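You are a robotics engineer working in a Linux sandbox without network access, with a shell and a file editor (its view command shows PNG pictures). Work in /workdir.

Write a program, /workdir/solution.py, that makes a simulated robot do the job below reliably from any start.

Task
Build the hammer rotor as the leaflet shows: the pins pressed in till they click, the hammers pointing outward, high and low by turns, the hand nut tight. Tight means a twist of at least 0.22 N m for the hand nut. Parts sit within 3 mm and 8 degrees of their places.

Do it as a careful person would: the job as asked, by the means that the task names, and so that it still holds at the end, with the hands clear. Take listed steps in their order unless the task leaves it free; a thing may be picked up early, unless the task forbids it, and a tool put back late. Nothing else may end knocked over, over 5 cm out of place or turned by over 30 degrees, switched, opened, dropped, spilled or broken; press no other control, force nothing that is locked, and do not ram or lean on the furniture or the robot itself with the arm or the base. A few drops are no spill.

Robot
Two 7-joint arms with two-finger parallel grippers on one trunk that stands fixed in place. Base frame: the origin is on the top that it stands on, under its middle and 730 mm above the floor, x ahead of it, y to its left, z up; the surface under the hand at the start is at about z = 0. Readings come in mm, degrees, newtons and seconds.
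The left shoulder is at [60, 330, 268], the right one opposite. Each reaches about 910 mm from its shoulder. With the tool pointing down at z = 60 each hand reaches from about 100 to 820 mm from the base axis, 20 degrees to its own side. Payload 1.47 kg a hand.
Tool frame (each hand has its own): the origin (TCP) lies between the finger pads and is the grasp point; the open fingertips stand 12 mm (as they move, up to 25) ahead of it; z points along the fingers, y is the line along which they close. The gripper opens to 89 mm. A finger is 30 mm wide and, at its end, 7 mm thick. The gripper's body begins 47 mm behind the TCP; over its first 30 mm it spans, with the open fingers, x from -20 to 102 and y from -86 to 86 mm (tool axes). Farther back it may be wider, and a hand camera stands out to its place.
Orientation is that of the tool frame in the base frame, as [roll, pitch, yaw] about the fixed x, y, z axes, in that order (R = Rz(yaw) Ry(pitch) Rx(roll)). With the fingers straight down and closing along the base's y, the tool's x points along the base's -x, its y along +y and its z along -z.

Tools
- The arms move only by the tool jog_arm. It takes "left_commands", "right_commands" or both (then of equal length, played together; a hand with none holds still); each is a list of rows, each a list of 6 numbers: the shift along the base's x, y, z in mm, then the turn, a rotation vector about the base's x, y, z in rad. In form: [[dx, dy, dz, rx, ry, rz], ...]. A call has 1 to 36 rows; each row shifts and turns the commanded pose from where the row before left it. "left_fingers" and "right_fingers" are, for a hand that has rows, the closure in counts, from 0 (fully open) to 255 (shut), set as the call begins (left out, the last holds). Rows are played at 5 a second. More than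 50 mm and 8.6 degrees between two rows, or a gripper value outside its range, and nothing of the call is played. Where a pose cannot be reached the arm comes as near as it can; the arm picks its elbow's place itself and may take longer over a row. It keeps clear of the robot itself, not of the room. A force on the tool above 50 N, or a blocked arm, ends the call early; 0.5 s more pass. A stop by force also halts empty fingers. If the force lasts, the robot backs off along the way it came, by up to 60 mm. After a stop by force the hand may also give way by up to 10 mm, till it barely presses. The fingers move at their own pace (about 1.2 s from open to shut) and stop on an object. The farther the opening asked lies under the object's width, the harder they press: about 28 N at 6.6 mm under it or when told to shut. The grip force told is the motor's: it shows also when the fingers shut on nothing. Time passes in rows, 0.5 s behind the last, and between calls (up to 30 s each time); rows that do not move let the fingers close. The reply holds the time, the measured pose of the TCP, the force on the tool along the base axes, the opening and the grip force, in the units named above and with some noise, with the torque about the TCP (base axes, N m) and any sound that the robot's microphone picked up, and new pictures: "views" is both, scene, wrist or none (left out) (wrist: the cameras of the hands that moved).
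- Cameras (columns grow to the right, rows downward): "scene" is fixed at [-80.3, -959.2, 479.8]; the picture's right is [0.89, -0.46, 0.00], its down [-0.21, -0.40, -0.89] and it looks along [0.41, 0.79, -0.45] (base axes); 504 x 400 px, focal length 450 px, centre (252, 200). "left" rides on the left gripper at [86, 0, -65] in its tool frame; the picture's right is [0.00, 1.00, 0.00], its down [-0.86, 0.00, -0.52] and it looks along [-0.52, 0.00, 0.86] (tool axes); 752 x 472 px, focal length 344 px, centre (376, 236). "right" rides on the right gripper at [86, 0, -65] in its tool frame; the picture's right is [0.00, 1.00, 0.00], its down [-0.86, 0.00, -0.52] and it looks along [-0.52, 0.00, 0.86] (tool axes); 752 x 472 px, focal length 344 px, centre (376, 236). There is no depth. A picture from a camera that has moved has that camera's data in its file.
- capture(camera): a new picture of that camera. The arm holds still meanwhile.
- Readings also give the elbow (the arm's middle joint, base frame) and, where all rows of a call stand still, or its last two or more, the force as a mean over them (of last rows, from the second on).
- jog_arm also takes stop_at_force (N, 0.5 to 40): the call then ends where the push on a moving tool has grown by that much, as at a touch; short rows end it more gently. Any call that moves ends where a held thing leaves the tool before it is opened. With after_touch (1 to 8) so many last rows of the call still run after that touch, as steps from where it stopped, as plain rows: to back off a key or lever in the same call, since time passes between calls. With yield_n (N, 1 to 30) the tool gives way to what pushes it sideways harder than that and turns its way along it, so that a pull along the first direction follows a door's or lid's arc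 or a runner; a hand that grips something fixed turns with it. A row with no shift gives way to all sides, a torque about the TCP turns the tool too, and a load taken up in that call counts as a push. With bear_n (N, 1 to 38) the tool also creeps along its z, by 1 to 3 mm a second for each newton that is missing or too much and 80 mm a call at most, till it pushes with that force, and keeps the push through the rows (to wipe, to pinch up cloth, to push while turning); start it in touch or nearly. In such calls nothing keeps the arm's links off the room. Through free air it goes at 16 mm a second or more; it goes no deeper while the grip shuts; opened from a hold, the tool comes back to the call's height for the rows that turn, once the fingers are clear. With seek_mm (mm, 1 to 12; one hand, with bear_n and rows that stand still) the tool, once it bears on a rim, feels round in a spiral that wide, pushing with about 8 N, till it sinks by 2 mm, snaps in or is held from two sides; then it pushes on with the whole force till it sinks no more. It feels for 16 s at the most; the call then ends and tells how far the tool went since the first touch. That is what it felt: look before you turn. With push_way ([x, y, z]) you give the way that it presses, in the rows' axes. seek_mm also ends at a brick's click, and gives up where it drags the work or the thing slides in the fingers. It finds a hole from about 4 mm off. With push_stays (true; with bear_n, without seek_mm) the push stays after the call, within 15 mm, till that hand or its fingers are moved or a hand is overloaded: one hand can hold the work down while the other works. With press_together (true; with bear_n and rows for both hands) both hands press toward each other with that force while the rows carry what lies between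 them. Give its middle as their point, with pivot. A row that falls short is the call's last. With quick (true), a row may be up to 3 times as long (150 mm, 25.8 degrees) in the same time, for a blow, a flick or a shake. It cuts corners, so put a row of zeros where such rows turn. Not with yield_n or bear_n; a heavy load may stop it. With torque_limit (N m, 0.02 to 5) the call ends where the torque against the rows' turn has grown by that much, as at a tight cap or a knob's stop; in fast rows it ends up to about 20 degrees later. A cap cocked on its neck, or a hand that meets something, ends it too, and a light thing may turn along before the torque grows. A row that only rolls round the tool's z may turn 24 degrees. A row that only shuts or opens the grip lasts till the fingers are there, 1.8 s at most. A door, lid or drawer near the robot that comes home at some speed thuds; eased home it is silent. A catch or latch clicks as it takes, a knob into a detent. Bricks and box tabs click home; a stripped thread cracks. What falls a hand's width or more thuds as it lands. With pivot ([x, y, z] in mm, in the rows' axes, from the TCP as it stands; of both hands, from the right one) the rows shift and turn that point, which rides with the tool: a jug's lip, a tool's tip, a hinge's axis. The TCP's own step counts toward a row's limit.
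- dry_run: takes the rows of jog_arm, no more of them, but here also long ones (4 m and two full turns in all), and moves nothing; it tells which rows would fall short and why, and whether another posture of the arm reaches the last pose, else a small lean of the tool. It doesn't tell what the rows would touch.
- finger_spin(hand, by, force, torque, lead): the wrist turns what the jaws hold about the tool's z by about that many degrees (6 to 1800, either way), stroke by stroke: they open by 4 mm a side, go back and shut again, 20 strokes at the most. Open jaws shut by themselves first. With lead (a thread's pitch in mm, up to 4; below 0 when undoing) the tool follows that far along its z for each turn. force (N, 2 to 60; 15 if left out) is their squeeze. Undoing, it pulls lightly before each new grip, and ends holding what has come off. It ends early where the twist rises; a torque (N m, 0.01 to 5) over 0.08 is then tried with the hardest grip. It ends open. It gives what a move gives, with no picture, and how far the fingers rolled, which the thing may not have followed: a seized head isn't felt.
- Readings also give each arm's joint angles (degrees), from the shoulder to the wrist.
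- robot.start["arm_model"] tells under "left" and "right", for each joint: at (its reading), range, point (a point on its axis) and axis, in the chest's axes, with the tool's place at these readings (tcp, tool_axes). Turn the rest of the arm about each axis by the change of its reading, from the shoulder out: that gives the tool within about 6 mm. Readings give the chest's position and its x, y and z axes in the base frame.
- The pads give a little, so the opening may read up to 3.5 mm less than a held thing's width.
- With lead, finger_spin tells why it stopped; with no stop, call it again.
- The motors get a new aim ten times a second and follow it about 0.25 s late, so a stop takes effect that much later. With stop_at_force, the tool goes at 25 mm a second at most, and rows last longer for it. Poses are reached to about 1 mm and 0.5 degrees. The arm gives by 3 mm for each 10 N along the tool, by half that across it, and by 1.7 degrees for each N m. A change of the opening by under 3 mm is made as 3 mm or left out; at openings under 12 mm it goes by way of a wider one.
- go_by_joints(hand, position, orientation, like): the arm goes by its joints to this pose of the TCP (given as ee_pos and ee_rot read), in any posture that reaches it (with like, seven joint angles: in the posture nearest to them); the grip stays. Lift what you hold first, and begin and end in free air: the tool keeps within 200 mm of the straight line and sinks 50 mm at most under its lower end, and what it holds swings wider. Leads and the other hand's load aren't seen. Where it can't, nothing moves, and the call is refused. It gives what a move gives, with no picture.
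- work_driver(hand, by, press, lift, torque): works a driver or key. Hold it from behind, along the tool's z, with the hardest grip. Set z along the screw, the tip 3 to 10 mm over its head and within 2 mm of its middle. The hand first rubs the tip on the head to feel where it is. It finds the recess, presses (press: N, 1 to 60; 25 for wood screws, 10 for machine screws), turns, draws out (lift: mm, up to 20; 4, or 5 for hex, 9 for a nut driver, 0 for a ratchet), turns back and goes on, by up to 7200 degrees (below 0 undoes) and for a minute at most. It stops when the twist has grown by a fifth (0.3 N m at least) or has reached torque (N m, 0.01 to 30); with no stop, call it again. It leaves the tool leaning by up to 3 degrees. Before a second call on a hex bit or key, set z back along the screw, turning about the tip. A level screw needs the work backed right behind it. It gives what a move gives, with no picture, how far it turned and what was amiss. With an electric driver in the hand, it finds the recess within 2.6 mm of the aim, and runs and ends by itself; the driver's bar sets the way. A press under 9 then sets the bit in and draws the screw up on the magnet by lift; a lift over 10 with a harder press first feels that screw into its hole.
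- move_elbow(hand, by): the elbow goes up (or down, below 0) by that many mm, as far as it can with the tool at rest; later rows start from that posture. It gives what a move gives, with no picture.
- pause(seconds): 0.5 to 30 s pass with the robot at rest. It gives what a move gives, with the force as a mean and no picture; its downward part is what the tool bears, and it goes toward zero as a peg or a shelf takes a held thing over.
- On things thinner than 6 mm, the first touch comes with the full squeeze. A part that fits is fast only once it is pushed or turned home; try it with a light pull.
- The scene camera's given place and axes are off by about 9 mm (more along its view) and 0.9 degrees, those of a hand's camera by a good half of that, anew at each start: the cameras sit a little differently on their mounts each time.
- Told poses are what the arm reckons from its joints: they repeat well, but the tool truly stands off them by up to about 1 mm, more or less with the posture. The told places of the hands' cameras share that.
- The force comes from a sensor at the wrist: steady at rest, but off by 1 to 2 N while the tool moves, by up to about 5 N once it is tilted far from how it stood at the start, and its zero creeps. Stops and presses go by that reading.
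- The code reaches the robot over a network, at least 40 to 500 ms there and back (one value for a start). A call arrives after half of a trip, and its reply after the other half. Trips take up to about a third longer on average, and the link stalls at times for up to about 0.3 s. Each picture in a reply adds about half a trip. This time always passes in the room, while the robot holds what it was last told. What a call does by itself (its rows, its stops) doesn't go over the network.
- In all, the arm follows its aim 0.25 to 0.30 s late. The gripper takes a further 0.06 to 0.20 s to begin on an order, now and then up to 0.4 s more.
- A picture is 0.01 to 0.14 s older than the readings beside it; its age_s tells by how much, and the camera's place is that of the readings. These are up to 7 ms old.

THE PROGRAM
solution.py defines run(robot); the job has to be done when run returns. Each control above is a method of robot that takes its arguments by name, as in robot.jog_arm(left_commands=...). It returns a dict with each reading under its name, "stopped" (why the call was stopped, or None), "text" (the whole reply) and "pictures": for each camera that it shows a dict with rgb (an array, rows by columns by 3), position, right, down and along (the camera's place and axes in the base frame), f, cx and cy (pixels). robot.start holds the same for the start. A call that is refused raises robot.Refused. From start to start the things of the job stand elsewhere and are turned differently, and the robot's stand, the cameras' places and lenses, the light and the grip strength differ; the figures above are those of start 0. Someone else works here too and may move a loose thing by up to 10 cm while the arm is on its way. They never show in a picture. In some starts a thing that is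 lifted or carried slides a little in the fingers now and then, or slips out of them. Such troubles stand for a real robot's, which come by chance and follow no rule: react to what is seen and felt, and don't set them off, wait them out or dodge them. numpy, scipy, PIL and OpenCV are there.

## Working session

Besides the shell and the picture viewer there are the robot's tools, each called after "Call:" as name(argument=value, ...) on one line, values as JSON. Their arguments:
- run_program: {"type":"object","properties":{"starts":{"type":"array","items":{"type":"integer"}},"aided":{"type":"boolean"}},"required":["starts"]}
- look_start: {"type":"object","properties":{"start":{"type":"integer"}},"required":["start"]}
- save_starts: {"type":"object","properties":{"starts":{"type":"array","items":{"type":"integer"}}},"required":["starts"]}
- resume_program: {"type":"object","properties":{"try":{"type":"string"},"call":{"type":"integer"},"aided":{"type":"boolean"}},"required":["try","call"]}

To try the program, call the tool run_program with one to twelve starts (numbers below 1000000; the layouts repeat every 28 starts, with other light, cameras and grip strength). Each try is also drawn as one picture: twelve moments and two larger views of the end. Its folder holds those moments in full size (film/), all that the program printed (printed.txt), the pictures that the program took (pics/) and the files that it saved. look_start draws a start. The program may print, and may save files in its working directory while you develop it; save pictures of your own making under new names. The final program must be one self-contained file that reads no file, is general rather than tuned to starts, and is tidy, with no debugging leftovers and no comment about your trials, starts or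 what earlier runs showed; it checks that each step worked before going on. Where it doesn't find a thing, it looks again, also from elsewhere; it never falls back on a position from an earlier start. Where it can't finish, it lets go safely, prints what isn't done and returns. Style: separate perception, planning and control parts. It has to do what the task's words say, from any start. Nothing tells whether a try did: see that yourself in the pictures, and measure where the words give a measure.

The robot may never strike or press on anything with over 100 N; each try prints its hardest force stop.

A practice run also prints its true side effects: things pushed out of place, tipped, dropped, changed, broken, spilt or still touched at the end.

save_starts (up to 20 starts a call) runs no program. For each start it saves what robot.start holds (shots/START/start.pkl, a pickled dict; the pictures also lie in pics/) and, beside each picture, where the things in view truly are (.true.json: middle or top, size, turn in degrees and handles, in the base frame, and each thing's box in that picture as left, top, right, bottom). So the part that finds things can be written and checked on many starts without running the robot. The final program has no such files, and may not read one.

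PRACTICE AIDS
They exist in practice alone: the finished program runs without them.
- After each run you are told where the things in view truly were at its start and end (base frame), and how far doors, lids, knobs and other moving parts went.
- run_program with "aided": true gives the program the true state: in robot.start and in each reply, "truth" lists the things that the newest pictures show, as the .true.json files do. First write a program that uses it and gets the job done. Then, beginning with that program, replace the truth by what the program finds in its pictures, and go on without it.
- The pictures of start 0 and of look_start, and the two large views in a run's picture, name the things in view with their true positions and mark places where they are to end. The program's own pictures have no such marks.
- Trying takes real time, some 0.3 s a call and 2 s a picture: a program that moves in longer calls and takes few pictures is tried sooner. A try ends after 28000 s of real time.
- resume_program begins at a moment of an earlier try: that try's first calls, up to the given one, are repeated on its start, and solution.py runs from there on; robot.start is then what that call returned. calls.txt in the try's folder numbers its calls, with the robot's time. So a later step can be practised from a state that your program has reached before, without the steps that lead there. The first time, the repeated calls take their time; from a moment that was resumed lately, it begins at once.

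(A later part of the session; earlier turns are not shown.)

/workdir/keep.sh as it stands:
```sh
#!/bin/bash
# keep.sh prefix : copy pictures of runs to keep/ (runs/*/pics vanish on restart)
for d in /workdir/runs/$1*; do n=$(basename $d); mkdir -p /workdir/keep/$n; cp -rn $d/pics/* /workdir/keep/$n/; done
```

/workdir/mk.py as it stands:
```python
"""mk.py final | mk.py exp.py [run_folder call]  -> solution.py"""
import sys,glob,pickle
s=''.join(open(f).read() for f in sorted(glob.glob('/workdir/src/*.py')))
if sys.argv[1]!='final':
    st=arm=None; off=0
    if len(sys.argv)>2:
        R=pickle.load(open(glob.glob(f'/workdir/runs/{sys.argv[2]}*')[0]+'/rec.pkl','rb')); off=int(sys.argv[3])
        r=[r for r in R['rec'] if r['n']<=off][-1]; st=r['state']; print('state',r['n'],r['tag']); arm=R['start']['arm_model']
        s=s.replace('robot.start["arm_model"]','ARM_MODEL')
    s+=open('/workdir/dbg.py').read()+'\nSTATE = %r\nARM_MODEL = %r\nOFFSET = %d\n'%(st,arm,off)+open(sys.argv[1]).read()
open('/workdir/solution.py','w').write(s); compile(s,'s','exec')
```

```bash
cd /workdir && ./lg 036_start329 | grep -A22 -m1 "# plan washer" | cut -c1-190; ./lg 035_start335 | grep -B14 -A22 "cannot bring" | grep -vE "views: wrist" | cut -c1-330 | head -40;  sed -n '/^class Crew/,/^def reach_in/p' src/40_control.py
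```

```text
  # plan washer right [464.  15.  17.] T90 RESTAGE lean4 [12.65  0.   17.68] cost5.3
917 t1869 {right 1 views: wrist} [445.0 7.3 103.9] [-179.8 -4.9 22.2] F [0.3 0.1 0.3] T [-0.03 0.05 0.0] w 49.6 0.0 ez528  | 
  # track washer [ 0.4 -0.7  0. ] [-0.   0.   0.1] q0.59 n78 TRUE-est [-1.   0.4  0.3] y-68.0 T90
918 t1873 {right 18 stop_at_force: 6} [450.4 9.9 33.4] [-179.8 -4.9 22.2] F [0.2 0.1 0.5] T [-0.02 0.05 0.0] w 49.6 0.0 ez500  | 
919 t1875 {right 1 f255} [450.6 9.8 33.8] [-179.9 -5.0 22.5] F [0.3 0.2 0.7] T [-0.05 0.04 0.0] w 32.8 24.9 ez500  | 
920 t1876 {right 4} [450.0 8.7 63.5] [-179.9 -4.9 22.5] F [0.2 0.2 -0.1] T [-0.03 0.04 0.0] w 32.8 24.4 ez512  | 
922 t1881 {right 14} [443.5 -109.2 71.5] [-179.9 45.2 0.4] F [0.5 0.5 -0.4] T [-0.06 0.07 0.05] w 32.8 24.3 ez434  | 
923 t1885 {right 15 stop_at_force: 4} [444.3 -109.5 41.1] [-179.9 45.1 0.3] F [0.4 0.4 -0.4] T [-0.06 0.06 0.05] w 32.8 25.2 ez418 STOP | stopped in row 15 (right hand): asked force
924 t1886 {right 1 f129} [444.3 -109.5 41.2] [-179.9 45.1 0.3] F [0.3 0.4 -0.2] T [-0.06 0.06 0.04] w 44.0 0.1 ez418  | 
925 t1888 {right 3} [471.9 -109.7 69.8] [-179.9 45.1 0.3] F [0.4 0.4 -0.3] T [-0.06 0.07 0.04] w 44.0 0.0 ez412  | 
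== mark 925 set down wall1759
927 t1893 {right 18} [249.1 -599.6 370.8] [-179.9 -0.1 -54.9] F [0.4 0.1 0.0] T [-0.03 0.07 0.01] w 44.0 0.0 ez551  | 
929 t1899 {left 21 f112} [439.5 -110.7 104.1] [-179.7 0.2 -43.7] F [-0.2 0.9 -1.5] T [-0.12 -0.02 0.0] w 50.1 0.2 ez495  | 
  # plan washer left [ 440. -110.   10.] T0 direct lean0 [ 0.   0.  23.9] cost9.9
930 t1900 {left 1 views: wrist} [439.7 -110.6 104.5] [-179.7 0.2 -43.7] F [-0.2 1.0 -1.7] T [-0.14 -0.01 -0.01] w 50.1 0.1 ez496  | 
  # track washer [1.7 1.8 0. ] [ 0. -0.  0.] q0.76 n77 TRUE-est [-0.7  0.1  0. ] y-137.0 T0
931 t1904 {left 18 stop_at_force: 6} [441.0 -108.5 34.8] [-180.0 -0.1 -43.7] F [-0.2 1.1 -1.7] T [-0.16 -0.02 0.0] w 50.1 0.0 ez473  | 
932 t1906 {left 7 stop_at_force: 3} [441.2 -108.9 30.6] [-180.0 -0.1 -43.7] F [-0.1 1.0 -1.4] T [-0.15 -0.01 0.0] w 50.1 0.0 ez471 STOP | stopped in row 6 (left hand): asked force
933 t1908 {left 1 f255} [441.5 -109.4 32.4] [-180.0 -0.2 -43.7] F [-0.5 1.2 1.1] T [-0.11 0.0 0.0] w 33.9 24.8 ez472  | 
934 t1910 {left 4} [441.5 -108.8 60.5] [-180.0 -0.2 -43.7] F [-0.2 0.8 -2.0] T [-0.12 -0.02 -0.01] w 33.9 24.9 ez483  | 
== mark 934 holding washer wall1778
936 t1913 {left 11} [439.4 173.6 147.2] [-179.7 0.1 -6.1] F [-0.3 1.0 -1.8] T [-0.14 -0.04 -0.01] w 33.9 25.1 ez563  | 
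937 t1914 {left 1 views: wrist} [439.6 173.0 147.0] [-179.7 0.1 -6.2] F [-0.3 0.9 -1.8] T [-0.13 -0.04 0.0] w 33.9 24.8 ez564  | 
== mark 174 done lower spacer 2 wall454
175 dry_run {right 17} right hand would fall short: row 11 12 16 17 (row 11: the arm would meet the other arm; short by 27.0 mm and 3.0 degrees; no clear posture reaches the last pose from here; it does with the tool turned by [11.0 28.0 0.0] degrees about the base axes)
176 t364 {right 10} [356.6 -112.2 369.6] [-179.9 -0.1 116.9] F [0.5 0.2 0.6] T [-0.02 0.08 0.0] w 29.7 0.1 ez559  | 
177 t367 go_by_joints {hand: right} [249.1 -600.7 370.0] [179.9 0.0 -55.1] F [0.2 0.3 0.5] T [-0.03 0.04 0.01] w 29.7 0.1 ez551  | 
178 dry_run {right 34} right hand would fall short: row 28 29 30 33 34 (row 28: the arm would meet the other arm; short by 23.0 mm and 2.0 degrees; no clear posture reaches the last pose from here; it does with the tool turned by [11.0 28.0 0.0] degrees about the base axes)
180 t374 {right 25 f153} [70.2 140.1 96.4] [-179.8 0.0 129.1] F [0.4 0.1 0.3] T [0.01 0.05 0.0] w 35.6 0.0 ez541  | 
  # plan lower spacer 4 right [ 71. 141.   5.] T0 direct lean0 [ 0.    0.   22.18] cost0.0
  # track short spacer [-0.4  0.4  0. ] [ 0.  0. -0.] q0.89 n66 TRUE-est [ 0.7 -0.5  0. ] y-3.0 T0
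182 t380 {right 18 stop_at_force: 6} [69.6 140.3 26.2] [-179.9 0.0 129.1] F [0.5 0.0 0.3] T [0.02 0.07 0.0] w 35.6 0.0 ez515  | 
183 t381 {right 1 f255} [69.5 140.2 26.2] [-179.9 0.0 129.1] F [0.3 0.0 0.5] T [0.0 0.05 0.0] w 20.1 26.8 ez515  | 
184 t383 {right 4} [70.3 140.2 57.1] [-179.9 0.0 129.1] F [0.1 0.4 0.1] T [-0.04 0.02 0.01] w 20.1 27.1 ez527  | 
== mark 184 holding lower spacer 4 wall473
185 dry_run {right 25} right hand would fall short: row 4 5 6 7 8 9 10 11 12 13 14 15 16 17 18 19 20 21 22 23 24 25 (row 4: the arm would meet the other arm; short by 17.0 mm and 6.0 degrees; another posture of the arm reaches the last pose)
## lower spacer 4: the hand cannot bring it to its seat
== mark 185 recover wall474
186 t387 {right 18 stop_at_force: 15} [70.6 140.2 146.5] [-179.9 0.0 129.1] F [0.0 -0.1 0.2] T [0.04 0.0 0.0] w 20.1 26.5 ez552  | 
188 t390 {right 9} [200.1 -11.1 56.4] [179.9 0.0 104.8] F [0.2 0.2 0.3] T [-0.01 0.03 0.01] w 20.1 26.2 ez563  | 
189 t394 {right 15 stop_at_force: 4} [200.1 -11.1 26.2] [179.9 0.0 104.8] F [0.3 0.2 0.9] T [-0.01 0.02 0.01] w 20.1 26.7 ez558 STOP | stopped in row 15 (right hand): asked force
190 t395 {right 1 f169} [200.0 -11.1 26.1] [179.9 0.0 104.8] F [0.3 0.2 0.5] T [-0.02 0.04 0.01] w 30.0 0.1 ez558  | 
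191 t397 {right 3} [199.9 -10.4 65.9] [179.8 0.0 104.9] F [0.0 0.2 0.5] T [-0.02 0.0 0.0] w 30.0 0.1 ez564  | 
== mark 191 set down wall489
193 t400 {right 12 f255} [-46.7 182.1 190.1] [-179.8 24.9 160.2] F [0.0 -0.2 0.5] T [0.05 0.04 0.01] w 0.0 21.8 ez488  | 
195 dry_run {right 29} right hand would fall short: row 1 2 3 4 5 6 7 8 9 10 11 12 13 14 15 16 17 18 19 20 21 22 23 24 29 (row 1: the arm would meet the other arm; short by 10.0 mm and 0.0 degrees; another posture of the arm reaches the last pose)
196 dry_run {right 29} right hand would fall short: row 5 6 7 8 9 10 11 12 13 14 15 16 17 18 19 20 21 22 23 24 25 26 27 28 29 (row 5: the arm would meet the other arm; short by 6.0 mm and 4.0 degrees; another posture of the arm reaches the last pose)
197 t404 {right 8} [-46.2 182.0 214.5] [-179.9 24.8 160.1] F [-0.2 0.4 0.1] T [-0.02 -0.02 -0.01] w 0.0 22.0 ez495  | right hand out of reach approached as far as the arm can: row 2 (row 2: the arm would meet the other arm; short by 21.0 mm and 0.0 degrees)
198 t407 go_by_joints {hand: right} [248.9 -600.9 369.7] [180.0 -0.1 -55.3] F [-0.2 0.1 0.2] T [0.01 -0.03 0.01] w 0.0 21.9 ez550  | 
200 t414 {right 20 f255} [132.9 141.1 214.6] [-179.9 0.2 0.2] F [0.1 0.1 0.4] T [0.01 0.02 0.0] w 0.0 22.0 ez559  | 
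203 t418 {right 9 f255} [102.3 84.5 214.0] [-179.9 0.0 -59.9] F [0.3 0.0 0.6] T [0.02 0.05 0.0] w 0.0 21.8 ez559  | 
206 t425 {right 28 f255} [321.1 -118.0 243.9] [179.7 -0.2 159.9] F [0.2 0.4 0.6] T [-0.05 0.03 0.01] w 0.0 22.1 ez550  | 
209 t431 {right 16 f255} [438.5 -96.6 243.6] [-179.9 0.2 40.2] F [0.1 0.0 0.5] T [0.02 0.02 0.01] w 0.0 22.0 ez565  | 
212 t436 {right 16 f255} [395.7 -209.1 244.0] [-179.8 -0.1 -79.9] F [0.2 0.3 0.4] T [-0.03 0.03 0.0] w 0.0 21.7 ez559  | 
class Crew:
    """Both hands. One works at a time, on planned routes, while the other rests out of its way."""

    def __init__(self, robot):
        self.hands = [Hand(robot, side) for side in ("right", "left")]
        self.world = World([hand.kinematics.shoulder for hand in self.hands])

    def nearest_first(self, point):
        return sorted(self.hands, key=lambda hand: hand.kinematics.radius(point) + 80 * hand.parked)

    def unwind(self, hand):
        """Lifts the hand over everything and brings its arm into the resting posture."""
        rest = rest_pose(hand.kinematics)
        hand.move(hand.aim.at_height(rest.p[2]))
        with suppress(Mishap):
            hand.go_by_joints(rest)
            hand.parked = True

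    def playable_route(self, hand, goal, opening, onward):
        shape = hand_shape(hand.opening if opening is None else opening, hand.load)
        ways = routes(self.world, hand.kinematics, hand.aim, goal, shape)
        return next((poses for poses in ways if hand.can_play(poses, onward)), None)

    def travel(self, hand, goal, opening=None, onward=()):
        """Takes the hand to the goal; False if there is no way there, or on to the onward poses."""
        hand.raise_elbow()
        if hand.elbow_drift() > 130 and not hand.load:
            self.unwind(hand)
        poses = self.playable_route(hand, goal, opening, onward)
        if poses is None and not hand.parked and not hand.load:
            self.unwind(hand)
            poses = self.playable_route(hand, goal, opening, onward)
        if poses and (not hand.play(poses, opening) or length(hand.pose.p - goal.p) > 5):
            raise Mishap(f"the {hand.side} arm did not arrive: {hand.stopped or 'it fell short'}")
        return bool(poses)

    def park(self, hand):
        if not hand.parked and not self.travel(hand, rest_pose(hand.kinematics)):
            raise Mishap(f"the {hand.side} arm has no way to its resting place")
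        hand.parked = True

    def go(self, hand, goal, opening=None, onward=()):
        """Like travel, once the other arm is out of the way."""
        for other in self.hands:
            if other is not hand:
                self.park(other)
        return self.travel(hand, goal, opening, onward)

    def look_from(self, hand, poses):
        """A view from each of the poses that the arm can get to."""
        return [hand.look() for pose in poses if self.go(hand, pose, None if hand.load else 0)]


def reach_in(hand, tool):
```

```bash
cd /workdir && rm -rf src_bak10 && cp -r src src_bak10 && python3 mk.py final && python3 lint.py; wc -l solution.py; cp solution.py solution_037.txt; head -20 solution.py
```

```text
undefined set()
unused []
long [] blank3 0 lines 2620
2620 solution.py
"""Builds the hammer rotor of the leaflet with two arms.

Order of work: pins, lower spacers, hammers, upper spacers, disc, washer, hand nut.
The file has five parts: geometry, perception, planning, control and the job itself.
Lengths are in mm, forces in N and angles in degrees, rotation vectors in rad.
"""
import itertools
import math
from contextlib import suppress
from dataclasses import dataclass, replace
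from functools import cache, cached_property
from typing import NamedTuple

import cv2
import numpy as np
from scipy.spatial.transform import Rotation

# ======================================================================================
# Geometry: frames, solids and the shapes of the things
# ======================================================================================
```

Call:
run_program(starts=[336,337,338,339,340,341,342,343,344,345,346,347])

```text
start 336: the program ran to its end; ended at 1126 s after 523 calls; force stops 0; side effects: none; picture: runs/037_start336/film.png
truly, at the start (base frame, mm): rotor hub middle [386.0, -169.0, 53.0], turned -69.0 degrees; short spacer middle [290.0, 71.0, 13.0], turned -104.0 degrees; mill hammer middle [291.0, -388.0, 19.0], turned -3.0 degrees; long spacer middle [491.0, 157.0, 23.0], turned -106.0 degrees; long spacer middle [326.0, 252.0, 23.0], turned -116.0 degrees; mill hammer middle [288.0, -444.0, 19.0], turned -6.0 degrees; short spacer middle [110.0, 45.0, 5.0], turned 103.0 degrees; short spacer middle [248.0, 52.0, 13.0], turned -14.0 degrees; mill hammer middle [286.0, -500.0, 19.0], turned -5.0 degrees; long spacer middle [512.0, 58.0, 23.0], turned 108.0 degrees; long spacer middle [410.0, 260.0, 23.0], turned -112.0 degrees; mill hammer middle [283.0, -556.0, 19.0], turned -1.0 degrees; short spacer middle [227.0, 206.0, 13.0], turned 123.0 degrees; rotor disc middle [441.0, -402.0, 20.0], turned -110.0 degrees; rotor washer middle [393.0, -548.0, 17.0], turned -93.0 degrees; hammer pin middle [456.0, 237.0, 43.0], turned -92.0 degrees
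truly, at the end (base frame, mm): rotor hub middle [386.0, -169.0, 53.0], turned -69.0 degrees; mill hammer middle [364.0, -113.0, 32.0], turned -68.0 degrees; long spacer middle [347.0, -184.0, 33.0], turned 136.0 degrees; long spacer middle [371.0, -130.0, 51.0], turned -84.0 degrees; mill hammer middle [407.0, -225.0, 32.0], turned -67.0 degrees; mill hammer middle [441.0, -147.0, 52.0], turned 23.0 degrees; long spacer middle [425.0, -154.0, 33.0], turned 80.0 degrees; long spacer middle [401.0, -208.0, 51.0], turned -161.0 degrees; mill hammer middle [329.0, -191.0, 52.0], turned 21.0 degrees; rotor disc middle [386.0, -169.0, 79.0], turned -69.0 degrees; rotor washer middle [386.0, -169.0, 93.0], turned -43.0 degrees; hammer pin middle [401.0, -208.0, 41.0], turned -141.0 degrees; hammer pin middle [346.0, -184.0, 42.0], turned 145.0 degrees; hammer pin middle [371.0, -130.0, 41.0], turned -43.0 degrees; hammer pin middle [425.0, -154.0, 41.0], turned -110.0 degrees; hand nut middle [386.0, -169.0, 103.0], turned -41.0 degrees
upper spacer 2: the long spacer is not where it was
The hand nut withstood 0.39 N m.
The rotor is built.

start 337: the program ran to its end; ended at 967 s after 462 calls; force stops 0; side effects: none; picture: runs/037_start337/film.png
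truly, at the start (base frame, mm): rotor hub middle [364.0, -111.0, 53.0], turned 111.0 degrees; short spacer middle [288.0, 176.0, 13.0], turned -45.0 degrees; mill hammer middle [239.0, -272.0, 19.0], turned 3.0 degrees; long spacer middle [394.0, 297.0, 23.0], turned 137.0 degrees; long spacer middle [416.0, 141.0, 23.0], turned 174.0 degrees; mill hammer middle [242.0, -328.0, 19.0], turned 0.0 degrees; short spacer middle [292.0, 376.0, 10.0], turned -146.0 degrees; mill hammer middle [244.0, -384.0, 19.0], turned 1.0 degrees; long spacer middle [488.0, 190.0, 23.0], turned -143.0 degrees; long spacer middle [508.0, 245.0, 23.0], turned 145.0 degrees; mill hammer middle [247.0, -440.0, 19.0], turned 4.0 degrees; rotor disc middle [366.0, -269.0, 20.0], turned 111.0 degrees; rotor washer middle [356.0, -421.0, 17.0], turned -87.0 degrees; hammer pin middle [450.0, 334.0, 43.0], turned -90.0 degrees; hammer pin middle [450.0, 278.0, 43.0], turned -90.0 degrees; hammer pin middle [450.0, 222.0, 43.0], turned -90.0 degrees
truly, at the end (base frame, mm): rotor hub middle [364.0, -111.0, 53.0], turned 111.0 degrees; short spacer middle [349.0, -72.0, 23.0], turned -64.0 degrees; mill hammer middle [343.0, -54.0, 32.0], turned 111.0 degrees; long spacer middle [379.0, -150.0, 51.0], turned 78.0 degrees; long spacer middle [403.0, -96.0, 33.0], turned 155.0 degrees; mill hammer middle [385.0, -166.0, 32.0], turned -69.0 degrees; short spacer middle [403.0, -96.0, 61.0], turned 138.0 degrees; short spacer middle [379.0, -149.0, 23.0], turned 37.0 degrees; mill hammer middle [420.0, -89.0, 52.0], turned 21.0 degrees; long spacer middle [325.0, -126.0, 33.0], turned 68.0 degrees; long spacer middle [349.0, -71.0, 51.0], turned -121.0 degrees; mill hammer middle [307.0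, -132.0, 52.0], turned 21.0 degrees; short spacer middle [324.0, -125.0, 61.0], turned -89.0 degrees; rotor disc middle [364.0, -110.0, 79.0], turned 111.0 degrees; rotor washer middle [364.0, -111.0, 93.0], turned -55.0 degrees; hammer pin middle [378.0, -150.0, 41.0], turned -159.0 degrees
The hand nut withstood 0.38 N m.
The rotor is built.

start 338: the program ran to its end; ended at 948 s after 486 calls; force stops 0; side effects: none; picture: runs/037_start338/film.png
truly, at the start (base frame, mm): rotor hub middle [406.0, -124.0, 53.0], turned 84.0 degrees; short spacer middle [82.0, 233.0, 5.0], turned -12.0 degrees; mill hammer middle [274.0, -333.0, 19.0], turned 4.0 degrees; long spacer middle [388.0, 284.0, 23.0], turned -176.0 degrees; long spacer middle [543.0, 289.0, 10.0], turned 90.0 degrees; mill hammer middle [278.0, -388.0, 19.0], turned 1.0 degrees; short spacer middle [237.0, 280.0, 13.0], turned -170.0 degrees; short spacer middle [217.0, 153.0, 13.0], turned -117.0 degrees; mill hammer middle [282.0, -444.0, 19.0], turned 2.0 degrees; long spacer middle [365.0, 338.0, 10.0], turned 12.0 degrees; long spacer middle [489.0, 218.0, 23.0], turned -27.0 degrees; mill hammer middle [286.0, -500.0, 19.0], turned 6.0 degrees; short spacer middle [296.0, 301.0, 13.0], turned -160.0 degrees; rotor disc middle [394.0, -293.0, 20.0], turned 135.0 degrees; rotor washer middle [394.0, -479.0, 17.0], turned -86.0 degrees; hammer pin middle [450.0, 284.0, 43.0], turned -90.0 degrees
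truly, at the end (base frame, mm): rotor hub middle [406.0, -124.0, 53.0], turned 84.0 degrees; short spacer middle [402.0, -166.0, 61.0], turned -26.0 degrees; mill hammer middle [347.0, -117.0, 32.0], turned -8.0 degrees; long spacer middle [365.0, -119.0, 51.0], turned 116.0 degrees; mill hammer middle [466.0, -131.0, 32.0], turned 173.0 degrees; short spacer middle [448.0, -129.0, 23.0], turned 130.0 degrees; short spacer middle [365.0, -120.0, 23.0], turned -22.0 degrees; mill hammer middle [414.0, -64.0, 52.0], turned 84.0 degrees; long spacer middle [449.0, -129.0, 51.0], turned 50.0 degrees; long spacer middle [411.0, -82.0, 33.0], turned 57.0 degrees; mill hammer middle [400.0, -184.0, 52.0], turned 84.0 degrees; short spacer middle [412.0, -82.0, 61.0], turned -65.0 degrees; rotor disc middle [407.0, -124.0, 79.0], turned 173.0 degrees; rotor washer middle [407.0, -125.0, 93.0], turned -29.0 degrees; hammer pin middle [448.0, -129.0, 41.0], turned -98.0 degrees; hammer pin middle [402.0, -166.0, 41.0], turned -158.0 degrees
The hand nut withstood 0.36 N m.
The rotor is built.

start 339: the program ran to its end; ended at 1474 s after 736 calls; force stops 0; side effects: none; picture: runs/037_start339/film.png
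truly, at the start (base frame, mm): rotor hub middle [359.0, -87.0, 53.0], turned 43.0 degrees; short spacer middle [284.0, 201.0, 13.0], turned 23.0 degrees; mill hammer middle [223.0, -273.0, 19.0], turned 4.0 degrees; long spacer middle [531.0, 168.0, 10.0], turned -96.0 degrees; long spacer middle [416.0, 168.0, 23.0], turned -40.0 degrees; mill hammer middle [227.0, -329.0, 19.0], turned 2.0 degrees; short spacer middle [237.0, 194.0, 13.0], turned -171.0 degrees; short spacer middle [209.0, 324.0, 10.0], turned 59.0 degrees; mill hammer middle [231.0, -385.0, 19.0], turned 3.0 degrees; long spacer middle [514.0, 343.0, 23.0], turned -16.0 degrees; long spacer middle [533.0, 273.0, 10.0], turned -98.0 degrees; mill hammer middle [236.0, -440.0, 19.0], turned 6.0 degrees; short spacer middle [250.0, 136.0, 13.0], turned -122.0 degrees; rotor disc middle [345.0, -314.0, 20.0], turned -169.0 degrees; rotor washer middle [344.0, -418.0, 17.0], turned -86.0 degrees; hammer pin middle [450.0, 334.0, 43.0], turned -90.0 degrees
truly, at the end (base frame, mm): rotor hub middle [359.0, -87.0, 53.0], turned 42.0 degrees; short spacer middle [387.0, -118.0, 23.0], turned -3.0 degrees; mill hammer middle [319.0, -42.0, 32.0], turned 132.0 degrees; long spacer middle [331.0, -55.0, 51.0], turned 29.0 degrees; long spacer middle [390.0, -59.0, 33.0], turned 21.0 degrees; mill hammer middle [398.0, -132.0, 32.0], turned -51.0 degrees; short spacer middle [391.0, -59.0, 61.0], turned -82.0 degrees; short spacer middle [328.0, -115.0, 61.0], turned -104.0 degrees; mill hammer middle [405.0, -47.0, 52.0], turned 40.0 degrees; long spacer middle [328.0, -115.0, 33.0], turned -132.0 degrees; long spacer middle [387.0, -118.0, 51.0], turned -162.0 degrees; mill hammer middle [315.0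, -127.0, 52.0], turned -137.0 degrees; short spacer middle [331.0, -56.0, 23.0], turned -135.0 degrees; rotor disc middle [360.0, -87.0, 79.0], turned -139.0 degrees; rotor washer middle [359.0, -87.0, 93.0], turned -38.0 degrees; hammer pin middle [387.0, -118.0, 41.0], turned -130.0 degrees
pin 3: the left arm did not arrive: stopped in row 19 (left hand): the held thing left the tool; the commanded pose is now the measured one
lower spacer 1: the fingers closed to 0 mm instead of 20 mm
hammer 2: the right arm did not arrive: stopped in row 4 (right hand): the held thing left the tool; the commanded pose is now the measured one
The hand nut withstood 0.33 N m.
The rotor is built.

start 340: the program ran to its end; ended at 1137 s after 543 calls; force stops 0; side effects: none; picture: runs/037_start340/film.png
truly, at the start (base frame, mm): rotor hub middle [437.0, -86.0, 53.0], turned -84.0 degrees; short spacer middle [275.0, 87.0, 13.0], turned 156.0 degrees; mill hammer middle [257.0, -341.0, 19.0], turned 12.0 degrees; long spacer middle [328.0, 290.0, 23.0], turned 33.0 degrees; long spacer middle [489.0, 190.0, 23.0], turned 171.0 degrees; mill hammer middle [268.0, -396.0, 19.0], turned 9.0 degrees; short spacer middle [233.0, 200.0, 13.0], turned 45.0 degrees; mill hammer middle [279.0, -450.0, 19.0], turned 10.0 degrees; long spacer middle [402.0, 310.0, 23.0], turned -83.0 degrees; long spacer middle [546.0, 115.0, 10.0], turned 82.0 degrees; short spacer middle [252.0, 142.0, 13.0], turned -169.0 degrees; rotor disc middle [390.0, -278.0, 20.0], turned -99.0 degrees; rotor washer middle [395.0, -469.0, 17.0], turned -78.0 degrees; hammer pin middle [450.0, 284.0, 43.0], turned -90.0 degrees; hammer pin middle [450.0, 228.0, 43.0], turned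 -90.0 degrees; hammer pin middle [450.0, 172.0, 43.0], turned -90.0 degrees
truly, at the end (base frame, mm): rotor hub middle [437.0, -87.0, 53.0], turned -84.0 degrees; mill hammer middle [430.0, -27.0, 32.0], turned 99.0 degrees; long spacer middle [395.0, -90.0, 33.0], turned -111.0 degrees; long spacer middle [478.0, -82.0, 33.0], turned 162.0 degrees; mill hammer middle [443.0, -146.0, 32.0], turned 97.0 degrees; mill hammer middle [497.0, -79.0, 52.0], turned 8.0 degrees; long spacer middle [433.0, -45.0, 51.0], turned 25.0 degrees; long spacer middle [441.0, -129.0, 51.0], turned -65.0 degrees; mill hammer middle [377.0, -93.0, 52.0], turned 7.0 degrees; rotor disc middle [437.0, -87.0, 79.0], turned -84.0 degrees; rotor washer middle [436.0, -87.0, 93.0], turned -24.0 degrees; hammer pin middle [395.0, -91.0, 41.0], turned 124.0 degrees; hammer pin middle [433.0, -45.0, 41.0], turned -2.0 degrees; hammer pin middle [479.0, -82.0, 42.0], turned -117.0 degrees; hand nut middle [437.0, -87.0, 103.0], turned 177.0 degrees; hammer board middle [362.0, -405.0, 8.0], turned -78.0 degrees
upper spacer 2: the fingers closed to 0 mm instead of 20 mm
The hand nut withstood 0.35 N m.
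The rotor is built.

start 341: the program ran to its end; ended at 1111 s after 590 calls; force stops 0; side effects: none; picture: runs/037_start341/film.png
truly, at the start (base frame, mm): rotor hub middle [336.0, -295.0, 53.0], turned -178.0 degrees; short spacer middle [269.0, 179.0, 9.0], turned 23.0 degrees; mill hammer middle [225.0, -495.0, 19.0], turned 10.0 degrees; long spacer middle [504.0, -11.0, 23.0], turned -73.0 degrees; long spacer middle [416.0, 154.0, 23.0], turned -137.0 degrees; mill hammer middle [235.0, -550.0, 19.0], turned 7.0 degrees; short spacer middle [210.0, 87.0, 10.0], turned 113.0 degrees; short spacer middle [178.0, -64.0, 5.0], turned -57.0 degrees; mill hammer middle [244.0, -606.0, 19.0], turned 8.0 degrees; long spacer middle [504.0, 73.0, 23.0], turned -134.0 degrees; long spacer middle [339.0, -95.0, 10.0], turned -5.0 degrees; mill hammer middle [254.0, -661.0, 19.0], turned 12.0 degrees; short spacer middle [225.0, 154.0, 13.0], turned 64.0 degrees; rotor disc middle [344.0, -452.0, 20.0], turned -109.0 degrees; rotor washer middle [360.0, -628.0, 17.0], turned -80.0 degrees; hammer pin middle [450.0, 134.0, 43.0], turned -90.0 degrees
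truly, at the end (base frame, mm): rotor hub middle [338.0, -295.0, 53.0], turned 176.0 degrees; mill hammer middle [341.0, -236.0, 32.0], turned -90.0 degrees; long spacer middle [380.0, -298.0, 33.0], turned -109.0 degrees; long spacer middle [341.0, -253.0, 51.0], turned -21.0 degrees; mill hammer middle [334.0, -355.0, 32.0], turned -93.0 degrees; mill hammer middle [398.0, -300.0, 52.0], turned -4.0 degrees; long spacer middle [296.0, -292.0, 33.0], turned 170.0 degrees; long spacer middle [335.0, -337.0, 51.0], turned 161.0 degrees; mill hammer middle [278.0, -290.0, 52.0], turned -5.0 degrees; rotor disc middle [338.0, -295.0, 79.0], turned -94.0 degrees; rotor washer middle [338.0, -296.0, 93.0], turned -11.0 degrees; hammer pin middle [335.0, -337.0, 41.0], turned 145.0 degrees; hammer pin middle [296.0, -292.0, 41.0], turned -3.0 degrees; hammer pin middle [341.0, -253.0, 41.0], turned -72.0 degrees; hammer pin middle [380.0, -298.0, 41.0], turned -139.0 degrees; hand nut middle [338.0, -295.0, 103.0], turned -109.0 degrees
lower spacer 3: the fingers closed to 0 mm instead of 20 mm
The hand nut withstood 0.32 N m.
The rotor is built.

start 342: the program ran to its end; ended at 1378 s after 713 calls; force stops 0; side effects: none; picture: runs/037_start342/film.png
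truly, at the start (base frame, mm): rotor hub middle [396.0, 207.0, 53.0], turned -27.0 degrees; short spacer middle [258.0, 496.0, 13.0], turned 31.0 degrees; mill hammer middle [268.0, -63.0, 19.0], turned -8.0 degrees; long spacer middle [351.0, 383.0, 23.0], turned -31.0 degrees; long spacer middle [367.0, 539.0, 23.0], turned 76.0 degrees; mill hammer middle [260.0, -118.0, 19.0], turned -10.0 degrees; short spacer middle [166.0, 388.0, 5.0], turned 101.0 degrees; short spacer middle [248.0, 542.0, 13.0], turned -32.0 degrees; mill hammer middle [253.0, -174.0, 19.0], turned -9.0 degrees; long spacer middle [517.0, 580.0, 15.0], turned 88.0 degrees; long spacer middle [537.0, 384.0, 10.0], turned -94.0 degrees; mill hammer middle [245.0, -229.0, 19.0], turned -6.0 degrees; short spacer middle [300.0, 354.0, 13.0], turned 147.0 degrees; rotor disc middle [423.0, -44.0, 20.0], turned -58.0 degrees; rotor washer middle [356.0, -230.0, 17.0], turned -98.0 degrees; hammer pin middle [450.0, 534.0, 43.0], turned -90.0 degrees
truly, at the end (base frame, mm): rotor hub middle [396.0, 207.0, 53.0], turned -27.0 degrees; short spacer middle [433.0, 188.0, 23.0], turned -56.0 degrees; mill hammer middle [342.0, 234.0, 32.0], turned -27.0 degrees; long spacer middle [415.0, 244.0, 33.0], turned 3.0 degrees; long spacer middle [376.0, 170.0, 33.0], turned -67.0 degrees; mill hammer middle [449.0, 179.0, 32.0], turned -28.0 degrees; short spacer middle [376.0, 169.0, 61.0], turned 134.0 degrees; mill hammer middle [422.0, 261.0, 52.0], turned 65.0 degrees; long spacer middle [358.0, 226.0, 51.0], turned -168.0 degrees; long spacer middle [433.0, 187.0, 51.0], turned 162.0 degrees; mill hammer middle [369.0, 153.0, 52.0], turned 63.0 degrees; rotor disc middle [396.0, 206.0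, 79.0], turned -27.0 degrees; rotor washer middle [396.0, 206.0, 93.0], turned -56.0 degrees; hammer pin middle [377.0, 169.0, 41.0], turned 150.0 degrees; hammer pin middle [433.0, 188.0, 41.0], turned 123.0 degrees; hammer pin middle [358.0, 226.0, 41.0], turned 6.0 degrees
pin 3: the left arm did not arrive: stopped in row 5 (left hand): the held thing left the tool; the commanded pose is now the measured one
pin 4: a pin had to be pushed into the open
upper spacer 3: the left arm did not arrive: stopped in row 5 (left hand): the held thing left the tool; the commanded pose is now the measured one
The hand nut withstood 0.35 N m.
The rotor is built.

start 343: the program ran to its end; ended at 1133 s after 526 calls; force stops 0; side effects: none; picture: runs/037_start343/film.png
truly, at the start (base frame, mm): rotor hub middle [301.0, -103.0, 53.0], turned -30.0 degrees; short spacer middle [184.0, 318.0, 13.0], turned 85.0 degrees; mill hammer middle [221.0, -294.0, 19.0], turned 7.0 degrees; long spacer middle [482.0, 337.0, 10.0], turned -91.0 degrees; long spacer middle [348.0, 252.0, 23.0], turned 88.0 degrees; mill hammer middle [228.0, -350.0, 19.0], turned 4.0 degrees; short spacer middle [245.0, 286.0, 13.0], turned 115.0 degrees; short spacer middle [175.0, 248.0, 13.0], turned 11.0 degrees; mill hammer middle [234.0, -405.0, 19.0], turned 5.0 degrees; long spacer middle [266.0, 158.0, 23.0], turned -168.0 degrees; long spacer middle [365.0, 301.0, 23.0], turned 87.0 degrees; mill hammer middle [241.0, -461.0, 19.0], turned 9.0 degrees; short spacer middle [131.0, 166.0, 5.0], turned 91.0 degrees; rotor disc middle [402.0, -320.0, 20.0], turned -32.0 degrees; rotor washer middle [348.0, -434.0, 17.0], turned -83.0 degrees; hammer pin middle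 [400.0, 334.0, 43.0], turned -90.0 degrees
truly, at the end (base frame, mm): rotor hub middle [300.0, -103.0, 53.0], turned -34.0 degrees; short spacer middle [334.0, -126.0, 23.0], turned 27.0 degrees; mill hammer middle [250.0, -71.0, 32.0], turned 147.0 degrees; long spacer middle [335.0, -126.0, 51.0], turned 118.0 degrees; long spacer middle [277.0, -138.0, 33.0], turned -40.0 degrees; mill hammer middle [350.0, -136.0, 32.0], turned -33.0 degrees; short spacer middle [265.0, -80.0, 23.0], turned 160.0 degrees; short spacer middle [276.0, -139.0, 61.0], turned -86.0 degrees; mill hammer middle [333.0, -53.0, 52.0], turned 58.0 degrees; long spacer middle [264.0, -80.0, 51.0], turned -99.0 degrees; mill hammer middle [267.0, -154.0, 52.0], turned 58.0 degrees; short spacer middle [322.0, -68.0, 61.0], turned -142.0 degrees; rotor disc middle [299.0, -103.0, 79.0], turned -33.0 degrees; rotor washer middle [299.0, -103.0, 93.0], turned -38.0 degrees; hammer pin middle [335.0, -126.0, 41.0], turned -154.0 degrees; hammer pin middle [276.0, -138.0, 41.0], turned 176.0 degrees
The hand nut withstood 0.43 N m.
The rotor is built.

start 344: the program ran to its end; ended at 1070 s after 506 calls; force stops 0; side effects: none; picture: runs/037_start344/film.png
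truly, at the start (base frame, mm): rotor hub middle [374.0, -124.0, 53.0], turned -58.0 degrees; short spacer middle [226.0, 125.0, 13.0], turned -92.0 degrees; mill hammer middle [280.0, -379.0, 19.0], turned 4.0 degrees; long spacer middle [500.0, 234.0, 23.0], turned 20.0 degrees; long spacer middle [517.0, 297.0, 10.0], turned -9.0 degrees; mill hammer middle [284.0, -434.0, 19.0], turned 2.0 degrees; short spacer middle [301.0, 266.0, 13.0], turned -143.0 degrees; short spacer middle [206.0, 85.0, 9.0], turned -80.0 degrees; mill hammer middle [288.0, -490.0, 19.0], turned 3.0 degrees; long spacer middle [400.0, 146.0, 23.0], turned 97.0 degrees; long spacer middle [513.0, 194.0, 23.0], turned -72.0 degrees; mill hammer middle [293.0, -546.0, 19.0], turned 6.0 degrees; short spacer middle [110.0, 20.0, 5.0], turned 132.0 degrees; rotor disc middle [390.0, -345.0, 20.0], turned -68.0 degrees; rotor washer middle [401.0, -524.0, 17.0], turned -86.0 degrees; hammer pin middle [450.0, 234.0, 43.0], turned -90.0 degrees
truly, at the end (base frame, mm): rotor hub middle [373.0, -124.0, 53.0], turned -61.0 degrees; short spacer middle [354.0, -87.0, 23.0], turned -32.0 degrees; mill hammer middle [345.0, -71.0, 32.0], turned 118.0 degrees; long spacer middle [354.0, -87.0, 51.0], turned -4.0 degrees; long spacer middle [394.0, -161.0, 51.0], turned 96.0 degrees; mill hammer middle [403.0, -176.0, 32.0], turned -58.0 degrees; short spacer middle [410.0, -104.0, 61.0], turned -107.0 degrees; short spacer middle [336.0, -144.0, 61.0], turned -177.0 degrees; mill hammer middle [426.0, -96.0, 52.0], turned 28.0 degrees; long spacer middle [337.0, -144.0, 33.0], turned -170.0 degrees; mill hammer middle [320.0, -153.0, 52.0], turned 27.0 degrees; short spacer middle [393.0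, -160.0, 23.0], turned 60.0 degrees; rotor disc middle [374.0, -124.0, 79.0], turned -62.0 degrees; rotor washer middle [374.0, -124.0, 93.0], turned -23.0 degrees; hammer pin middle [394.0, -161.0, 41.0], turned -132.0 degrees; hammer pin middle [337.0, -144.0, 41.0], turned 154.0 degrees
The hand nut withstood 0.34 N m.
The rotor is built.

start 345: the program ran to its end; ended at 1135 s after 544 calls; force stops 0; side effects: none; picture: runs/037_start345/film.png
truly, at the start (base frame, mm): rotor hub middle [351.0, -129.0, 53.0], turned -114.0 degrees; short spacer middle [218.0, 146.0, 13.0], turned -72.0 degrees; mill hammer middle [260.0, -359.0, 19.0], turned -2.0 degrees; long spacer middle [320.0, 227.0, 23.0], turned 119.0 degrees; long spacer middle [514.0, 166.0, 23.0], turned 161.0 degrees; mill hammer middle [258.0, -415.0, 19.0], turned -5.0 degrees; short spacer middle [282.0, 20.0, 5.0], turned 1.0 degrees; short spacer middle [252.0, 211.0, 13.0], turned 88.0 degrees; mill hammer middle [256.0, -471.0, 19.0], turned -4.0 degrees; long spacer middle [447.0, 8.0, 10.0], turned 0.0 degrees; long spacer middle [512.0, 240.0, 23.0], turned -91.0 degrees; mill hammer middle [253.0, -526.0, 19.0], turned 0.0 degrees; short spacer middle [217.0, 20.0, 9.0], turned -158.0 degrees; rotor disc middle [412.0, -353.0, 20.0], turned 62.0 degrees; rotor washer middle [364.0, -517.0, 17.0], turned -92.0 degrees; hammer pin middle [450.0, 234.0, 43.0], turned -90.0 degrees
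truly, at the end (base frame, mm): rotor hub middle [351.0, -129.0, 53.0], turned -114.0 degrees; short spacer middle [389.0, -145.0, 23.0], turned -74.0 degrees; mill hammer middle [296.0, -105.0, 32.0], turned 157.0 degrees; long spacer middle [334.0, -167.0, 33.0], turned 45.0 degrees; mill hammer middle [406.0, -152.0, 32.0], turned 156.0 degrees; short spacer middle [313.0, -112.0, 23.0], turned -94.0 degrees; mill hammer middle [374.0, -73.0, 52.0], turned 68.0 degrees; long spacer middle [390.0, -145.0, 51.0], turned 7.0 degrees; long spacer middle [312.0, -112.0, 51.0], turned 100.0 degrees; mill hammer middle [327.0, -184.0, 52.0], turned 67.0 degrees; short spacer middle [334.0, -167.0, 61.0], turned -155.0 degrees; rotor disc middle [351.0, -128.0, 79.0], turned 66.0 degrees; rotor washer middle [351.0, -129.0, 93.0], turned -33.0 degrees; hammer pin middle [389.0, -145.0, 41.0], turned -115.0 degrees; hammer pin middle [334.0, -167.0, 41.0], turned -177.0 degrees; hammer pin middle [312.0, -112.0, 41.0], turned 117.0 degrees
hammer 3: the hammer did not come up in the fingers
The hand nut withstood 0.31 N m.
The rotor is built.

start 346: the program ran to its end; ended at 1231 s after 606 calls; force stops 0; side effects: none; picture: runs/037_start346/film.png
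truly, at the start (base frame, mm): rotor hub middle [378.0, -123.0, 53.0], turned -67.0 degrees; short spacer middle [217.0, 185.0, 13.0], turned 19.0 degrees; mill hammer middle [219.0, -397.0, 19.0], turned 10.0 degrees; long spacer middle [330.0, 231.0, 23.0], turned -120.0 degrees; long spacer middle [495.0, 74.0, 23.0], turned -11.0 degrees; mill hammer middle [229.0, -452.0, 19.0], turned 7.0 degrees; short spacer middle [291.0, 47.0, 13.0], turned 37.0 degrees; short spacer middle [209.0, 68.0, 10.0], turned 130.0 degrees; mill hammer middle [239.0, -507.0, 19.0], turned 9.0 degrees; long spacer middle [412.0, 247.0, 23.0], turned -164.0 degrees; long spacer middle [407.0, 185.0, 23.0], turned 67.0 degrees; mill hammer middle [249.0, -563.0, 19.0], turned 12.0 degrees; short spacer middle [277.0, 228.0, 13.0], turned 16.0 degrees; rotor disc middle [340.0, -399.0, 20.0], turned 111.0 degrees; rotor washer middle [355.0, -529.0, 17.0], turned -80.0 degrees; hammer pin middle [450.0, 234.0, 43.0], turned -90.0 degrees
truly, at the end (base frame, mm): rotor hub middle [378.0, -123.0, 53.0], turned -68.0 degrees; short spacer middle [394.0, -162.0, 23.0], turned -68.0 degrees; mill hammer middle [354.0, -68.0, 32.0], turned 114.0 degrees; long spacer middle [362.0, -84.0, 51.0], turned -23.0 degrees; long spacer middle [416.0, -107.0, 33.0], turned -26.0 degrees; mill hammer middle [401.0, -178.0, 32.0], turned -65.0 degrees; short spacer middle [361.0, -85.0, 23.0], turned 59.0 degrees; short spacer middle [339.0, -139.0, 61.0], turned 36.0 degrees; mill hammer middle [433.0, -100.0, 52.0], turned 25.0 degrees; long spacer middle [394.0, -162.0, 51.0], turned 151.0 degrees; long spacer middle [339.0, -139.0, 33.0], turned -60.0 degrees; mill hammer middle [322.0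, -147.0, 52.0], turned 24.0 degrees; short spacer middle [417.0, -108.0, 61.0], turned 63.0 degrees; rotor disc middle [378.0, -123.0, 79.0], turned 113.0 degrees; rotor washer middle [378.0, -123.0, 93.0], turned -17.0 degrees; hammer pin middle [394.0, -162.0, 41.0], turned -137.0 degrees
lower spacer 4: the right arm did not arrive: stopped in row 6 (right hand): the held thing left the tool; the commanded pose is now the measured one
hammer 2: the right arm did not arrive: stopped in row 4 (right hand): the held thing left the tool; the commanded pose is now the measured one
The hand nut withstood 0.34 N m.
The rotor is built.

start 347: the program ran to its end; ended at 1780 s after 971 calls; force stops 0; side effects: none; picture: runs/037_start347/film.png
truly, at the start (base frame, mm): rotor hub middle [340.0, -94.0, 53.0], turned -13.0 degrees; short spacer middle [69.0, 81.0, 5.0], turned -77.0 degrees; mill hammer middle [256.0, -384.0, 19.0], turned 8.0 degrees; long spacer middle [320.0, 241.0, 23.0], turned 143.0 degrees; long spacer middle [402.0, 281.0, 10.0], turned 175.0 degrees; mill hammer middle [265.0, -439.0, 19.0], turned 6.0 degrees; short spacer middle [233.0, 115.0, 13.0], turned 33.0 degrees; short spacer middle [289.0, 156.0, 13.0], turned 82.0 degrees; mill hammer middle [273.0, -495.0, 19.0], turned 7.0 degrees; long spacer middle [519.0, 27.0, 23.0], turned 70.0 degrees; long spacer middle [482.0, 209.0, 23.0], turned 102.0 degrees; mill hammer middle [281.0, -550.0, 19.0], turned 10.0 degrees; short spacer middle [184.0, 89.0, 5.0], turned -161.0 degrees; rotor disc middle [385.0, -343.0, 20.0], turned -52.0 degrees; rotor washer middle [388.0, -520.0, 17.0], turned -82.0 degrees; hammer pin middle [450.0, 220.0, 43.0], turned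 -86.0 degrees
truly, at the end (base frame, mm): rotor hub middle [340.0, -94.0, 53.0], turned -13.0 degrees; short spacer middle [69.0, 81.0, 5.0], turned -77.0 degrees; mill hammer middle [256.0, -384.0, 19.0], turned 8.0 degrees; long spacer middle [320.0, 240.0, 23.0], turned 143.0 degrees; long spacer middle [402.0, 281.0, 10.0], turned 175.0 degrees; mill hammer middle [265.0, -439.0, 19.0], turned 6.0 degrees; short spacer middle [232.0, 114.0, 13.0], turned 32.0 degrees; short spacer middle [288.0, 156.0, 13.0], turned 82.0 degrees; mill hammer middle [273.0, -495.0, 19.0], turned 7.0 degrees; long spacer middle [518.0, 26.0, 23.0], turned 70.0 degrees; long spacer middle [482.0, 208.0, 23.0], turned 102.0 degrees; mill hammer middle [281.0, -550.0, 19.0], turned 10.0 degrees; short spacer middle [184.0, 89.0, 5.0], turned -161.0 degrees; rotor disc middle [385.0, -343.0, 20.0], turned -52.0 degrees; rotor washer middle [388.0, -520.0, 17.0], turned -82.0 degrees; hammer pin middle [331.0, -135.0, 42.0], turned -150.0 degrees
pin 4: it is not to be seen on its seat
pin 4: no pin is to be seen
pin 4: no pin is to be seen
pin 4: no pin is to be seen
pin 4: no pin is to be seen
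pin 4: no pin is to be seen
pin 4: the pin is not where it was
pin 4: no pin is to be seen
Gave up at: pin 4
Not done: pin 4 is not on the rotor
Not done: lower spacer 2 is not on the rotor
Not done: lower spacer 4 is not on the rotor
Not done: lower spacer 1 is not on the rotor
Not done: lower spacer 3 is not on the rotor
Not done: hammer 2 is not on the rotor
Not done: hammer 4 is not on the rotor
Not done: hammer 1 is not on the rotor
Not done: hammer 3 is not on the rotor
Not done: upper spacer 2 is not on the rotor
Not done: upper spacer 4 is not on the rotor
Not done: upper spacer 1 is not on the rotor
Not done: upper spacer 3 is not on the rotor
Not done: rotor disc is not on the rotor
Not done: washer is not on the rotor
Not done: hand nut is not on the rotor
Not done: the hand nut is not tight
```

```bash
cd /workdir && ./keep.sh 037_; cat t49.py; ls keep/037_start347/*.png | wc -l; sed -n 1,4p runs/037_start347/calls.txt; ls keep/037_start347/*.png | xargs -n1 basename | sort -n | head -70 | tr '\n' ' '
```

```text
from t34 import *
import json
def finalviews(run,ref,ns):
    R=loadrun(ref,[7,37]); out={}
    rec={r['n']:r for r in pickle.load(open(glob.glob(f'runs/{ref}*')[0]+'/rec.pkl','rb'))['rec'] if r['tag']=='view'}
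    cam=lambda j: Pose(np.array(j['position'],float),np.array([j['right'],j['down'],j['along']],float).T)
    S={v.side:(v,rec[n]['pic']) for n,v in R.items()}
    for n in ns:
        fs=glob.glob(f'keep/{run}/{n:03d}_*.json')
        if not fs: continue
        f=fs[0]; j=json.load(open(f)); v,pic=S[f.split('_')[-1][:-5]]
        tool=cam(j)@cam(pic).inverse()@v.tool; tool=Pose(tool.p,Rotation.from_matrix(tool.R).as_matrix())
        j['rgb']=np.array(Image.open(f[:-4]+'png').convert('RGB')); out[n]=View(j,v.mount,tool,26 if tool.p[2]<150 else 0); out[n].rgb=j['rgb']
    return out
if __name__=='__main__':
    V=finalviews('033_start313','034',range(284,364)); h=V.pop(284)
    job=loadjob('034',139); job.world.parts=[p for p in job.world.parts if p.shape is not PIN]
    job.lookout.read_table(list(V.values())); p=job.world.loose(PIN)[0]; print(p.pose.p,p.pose.R[:,2])
    pickle.dump((dump(job),job.world.table.bare,job.world.table.low),open('v/job_034_139.pkl','wb'))
    f=track([h],p,job.world.things([p])); print(f.pose.p,f.quality,f.points,gleam([h],f.pose),ring_shade([h],f.pose),judge([h],PIN,p.pose).quality,gleam([h],p.pose))
    save([draw(h,[p],p.pose.p,90,500),draw(h,[Thing(PIN,f.pose)],p.pose.p,90,500)],2)
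283
1 1.2 s jog_arm
2 4.8 s go_by_joints
3 5.8 s jog_arm
4 9.3 s go_by_joints
000_left.png 000_right.png 000_scene.png 009_right.png 012_right.png 016_right.png 019_right.png 023_right.png 026_right.png 030_right.png 033_right.png 041_left.png 044_left.png 048_left.png 051_left.png 055_left.png 058_left.png 062_left.png 065_left.png 070_left.png 074_left.png 078_left.png 081_left.png 085_left.png 094_right.png 097_right.png 101_right.png 105_right.png 108_right.png 116_left.png 123_left.png 131_left.png 134_left.png 141_left.png 150_left.png 153_left.png 160_left.png 168_left.png 171_left.png 178_left.png 189_left.png 192_left.png 195_left.png 199_left.png 202_left.png 205_left.png 209_left.png 212_left.png 215_left.png 219_left.png 222_left.png 226_left.png 229_left.png 232_left.png 236_left.png 239_left.png 242_left.png 245_left.png 251_right.png 255_right.png 258_right.png 261_right.png 264_right.png 267_right.png 271_right.png 274_right.png 278_right.png 282_right.png 285_right.png 288_right.png 
```

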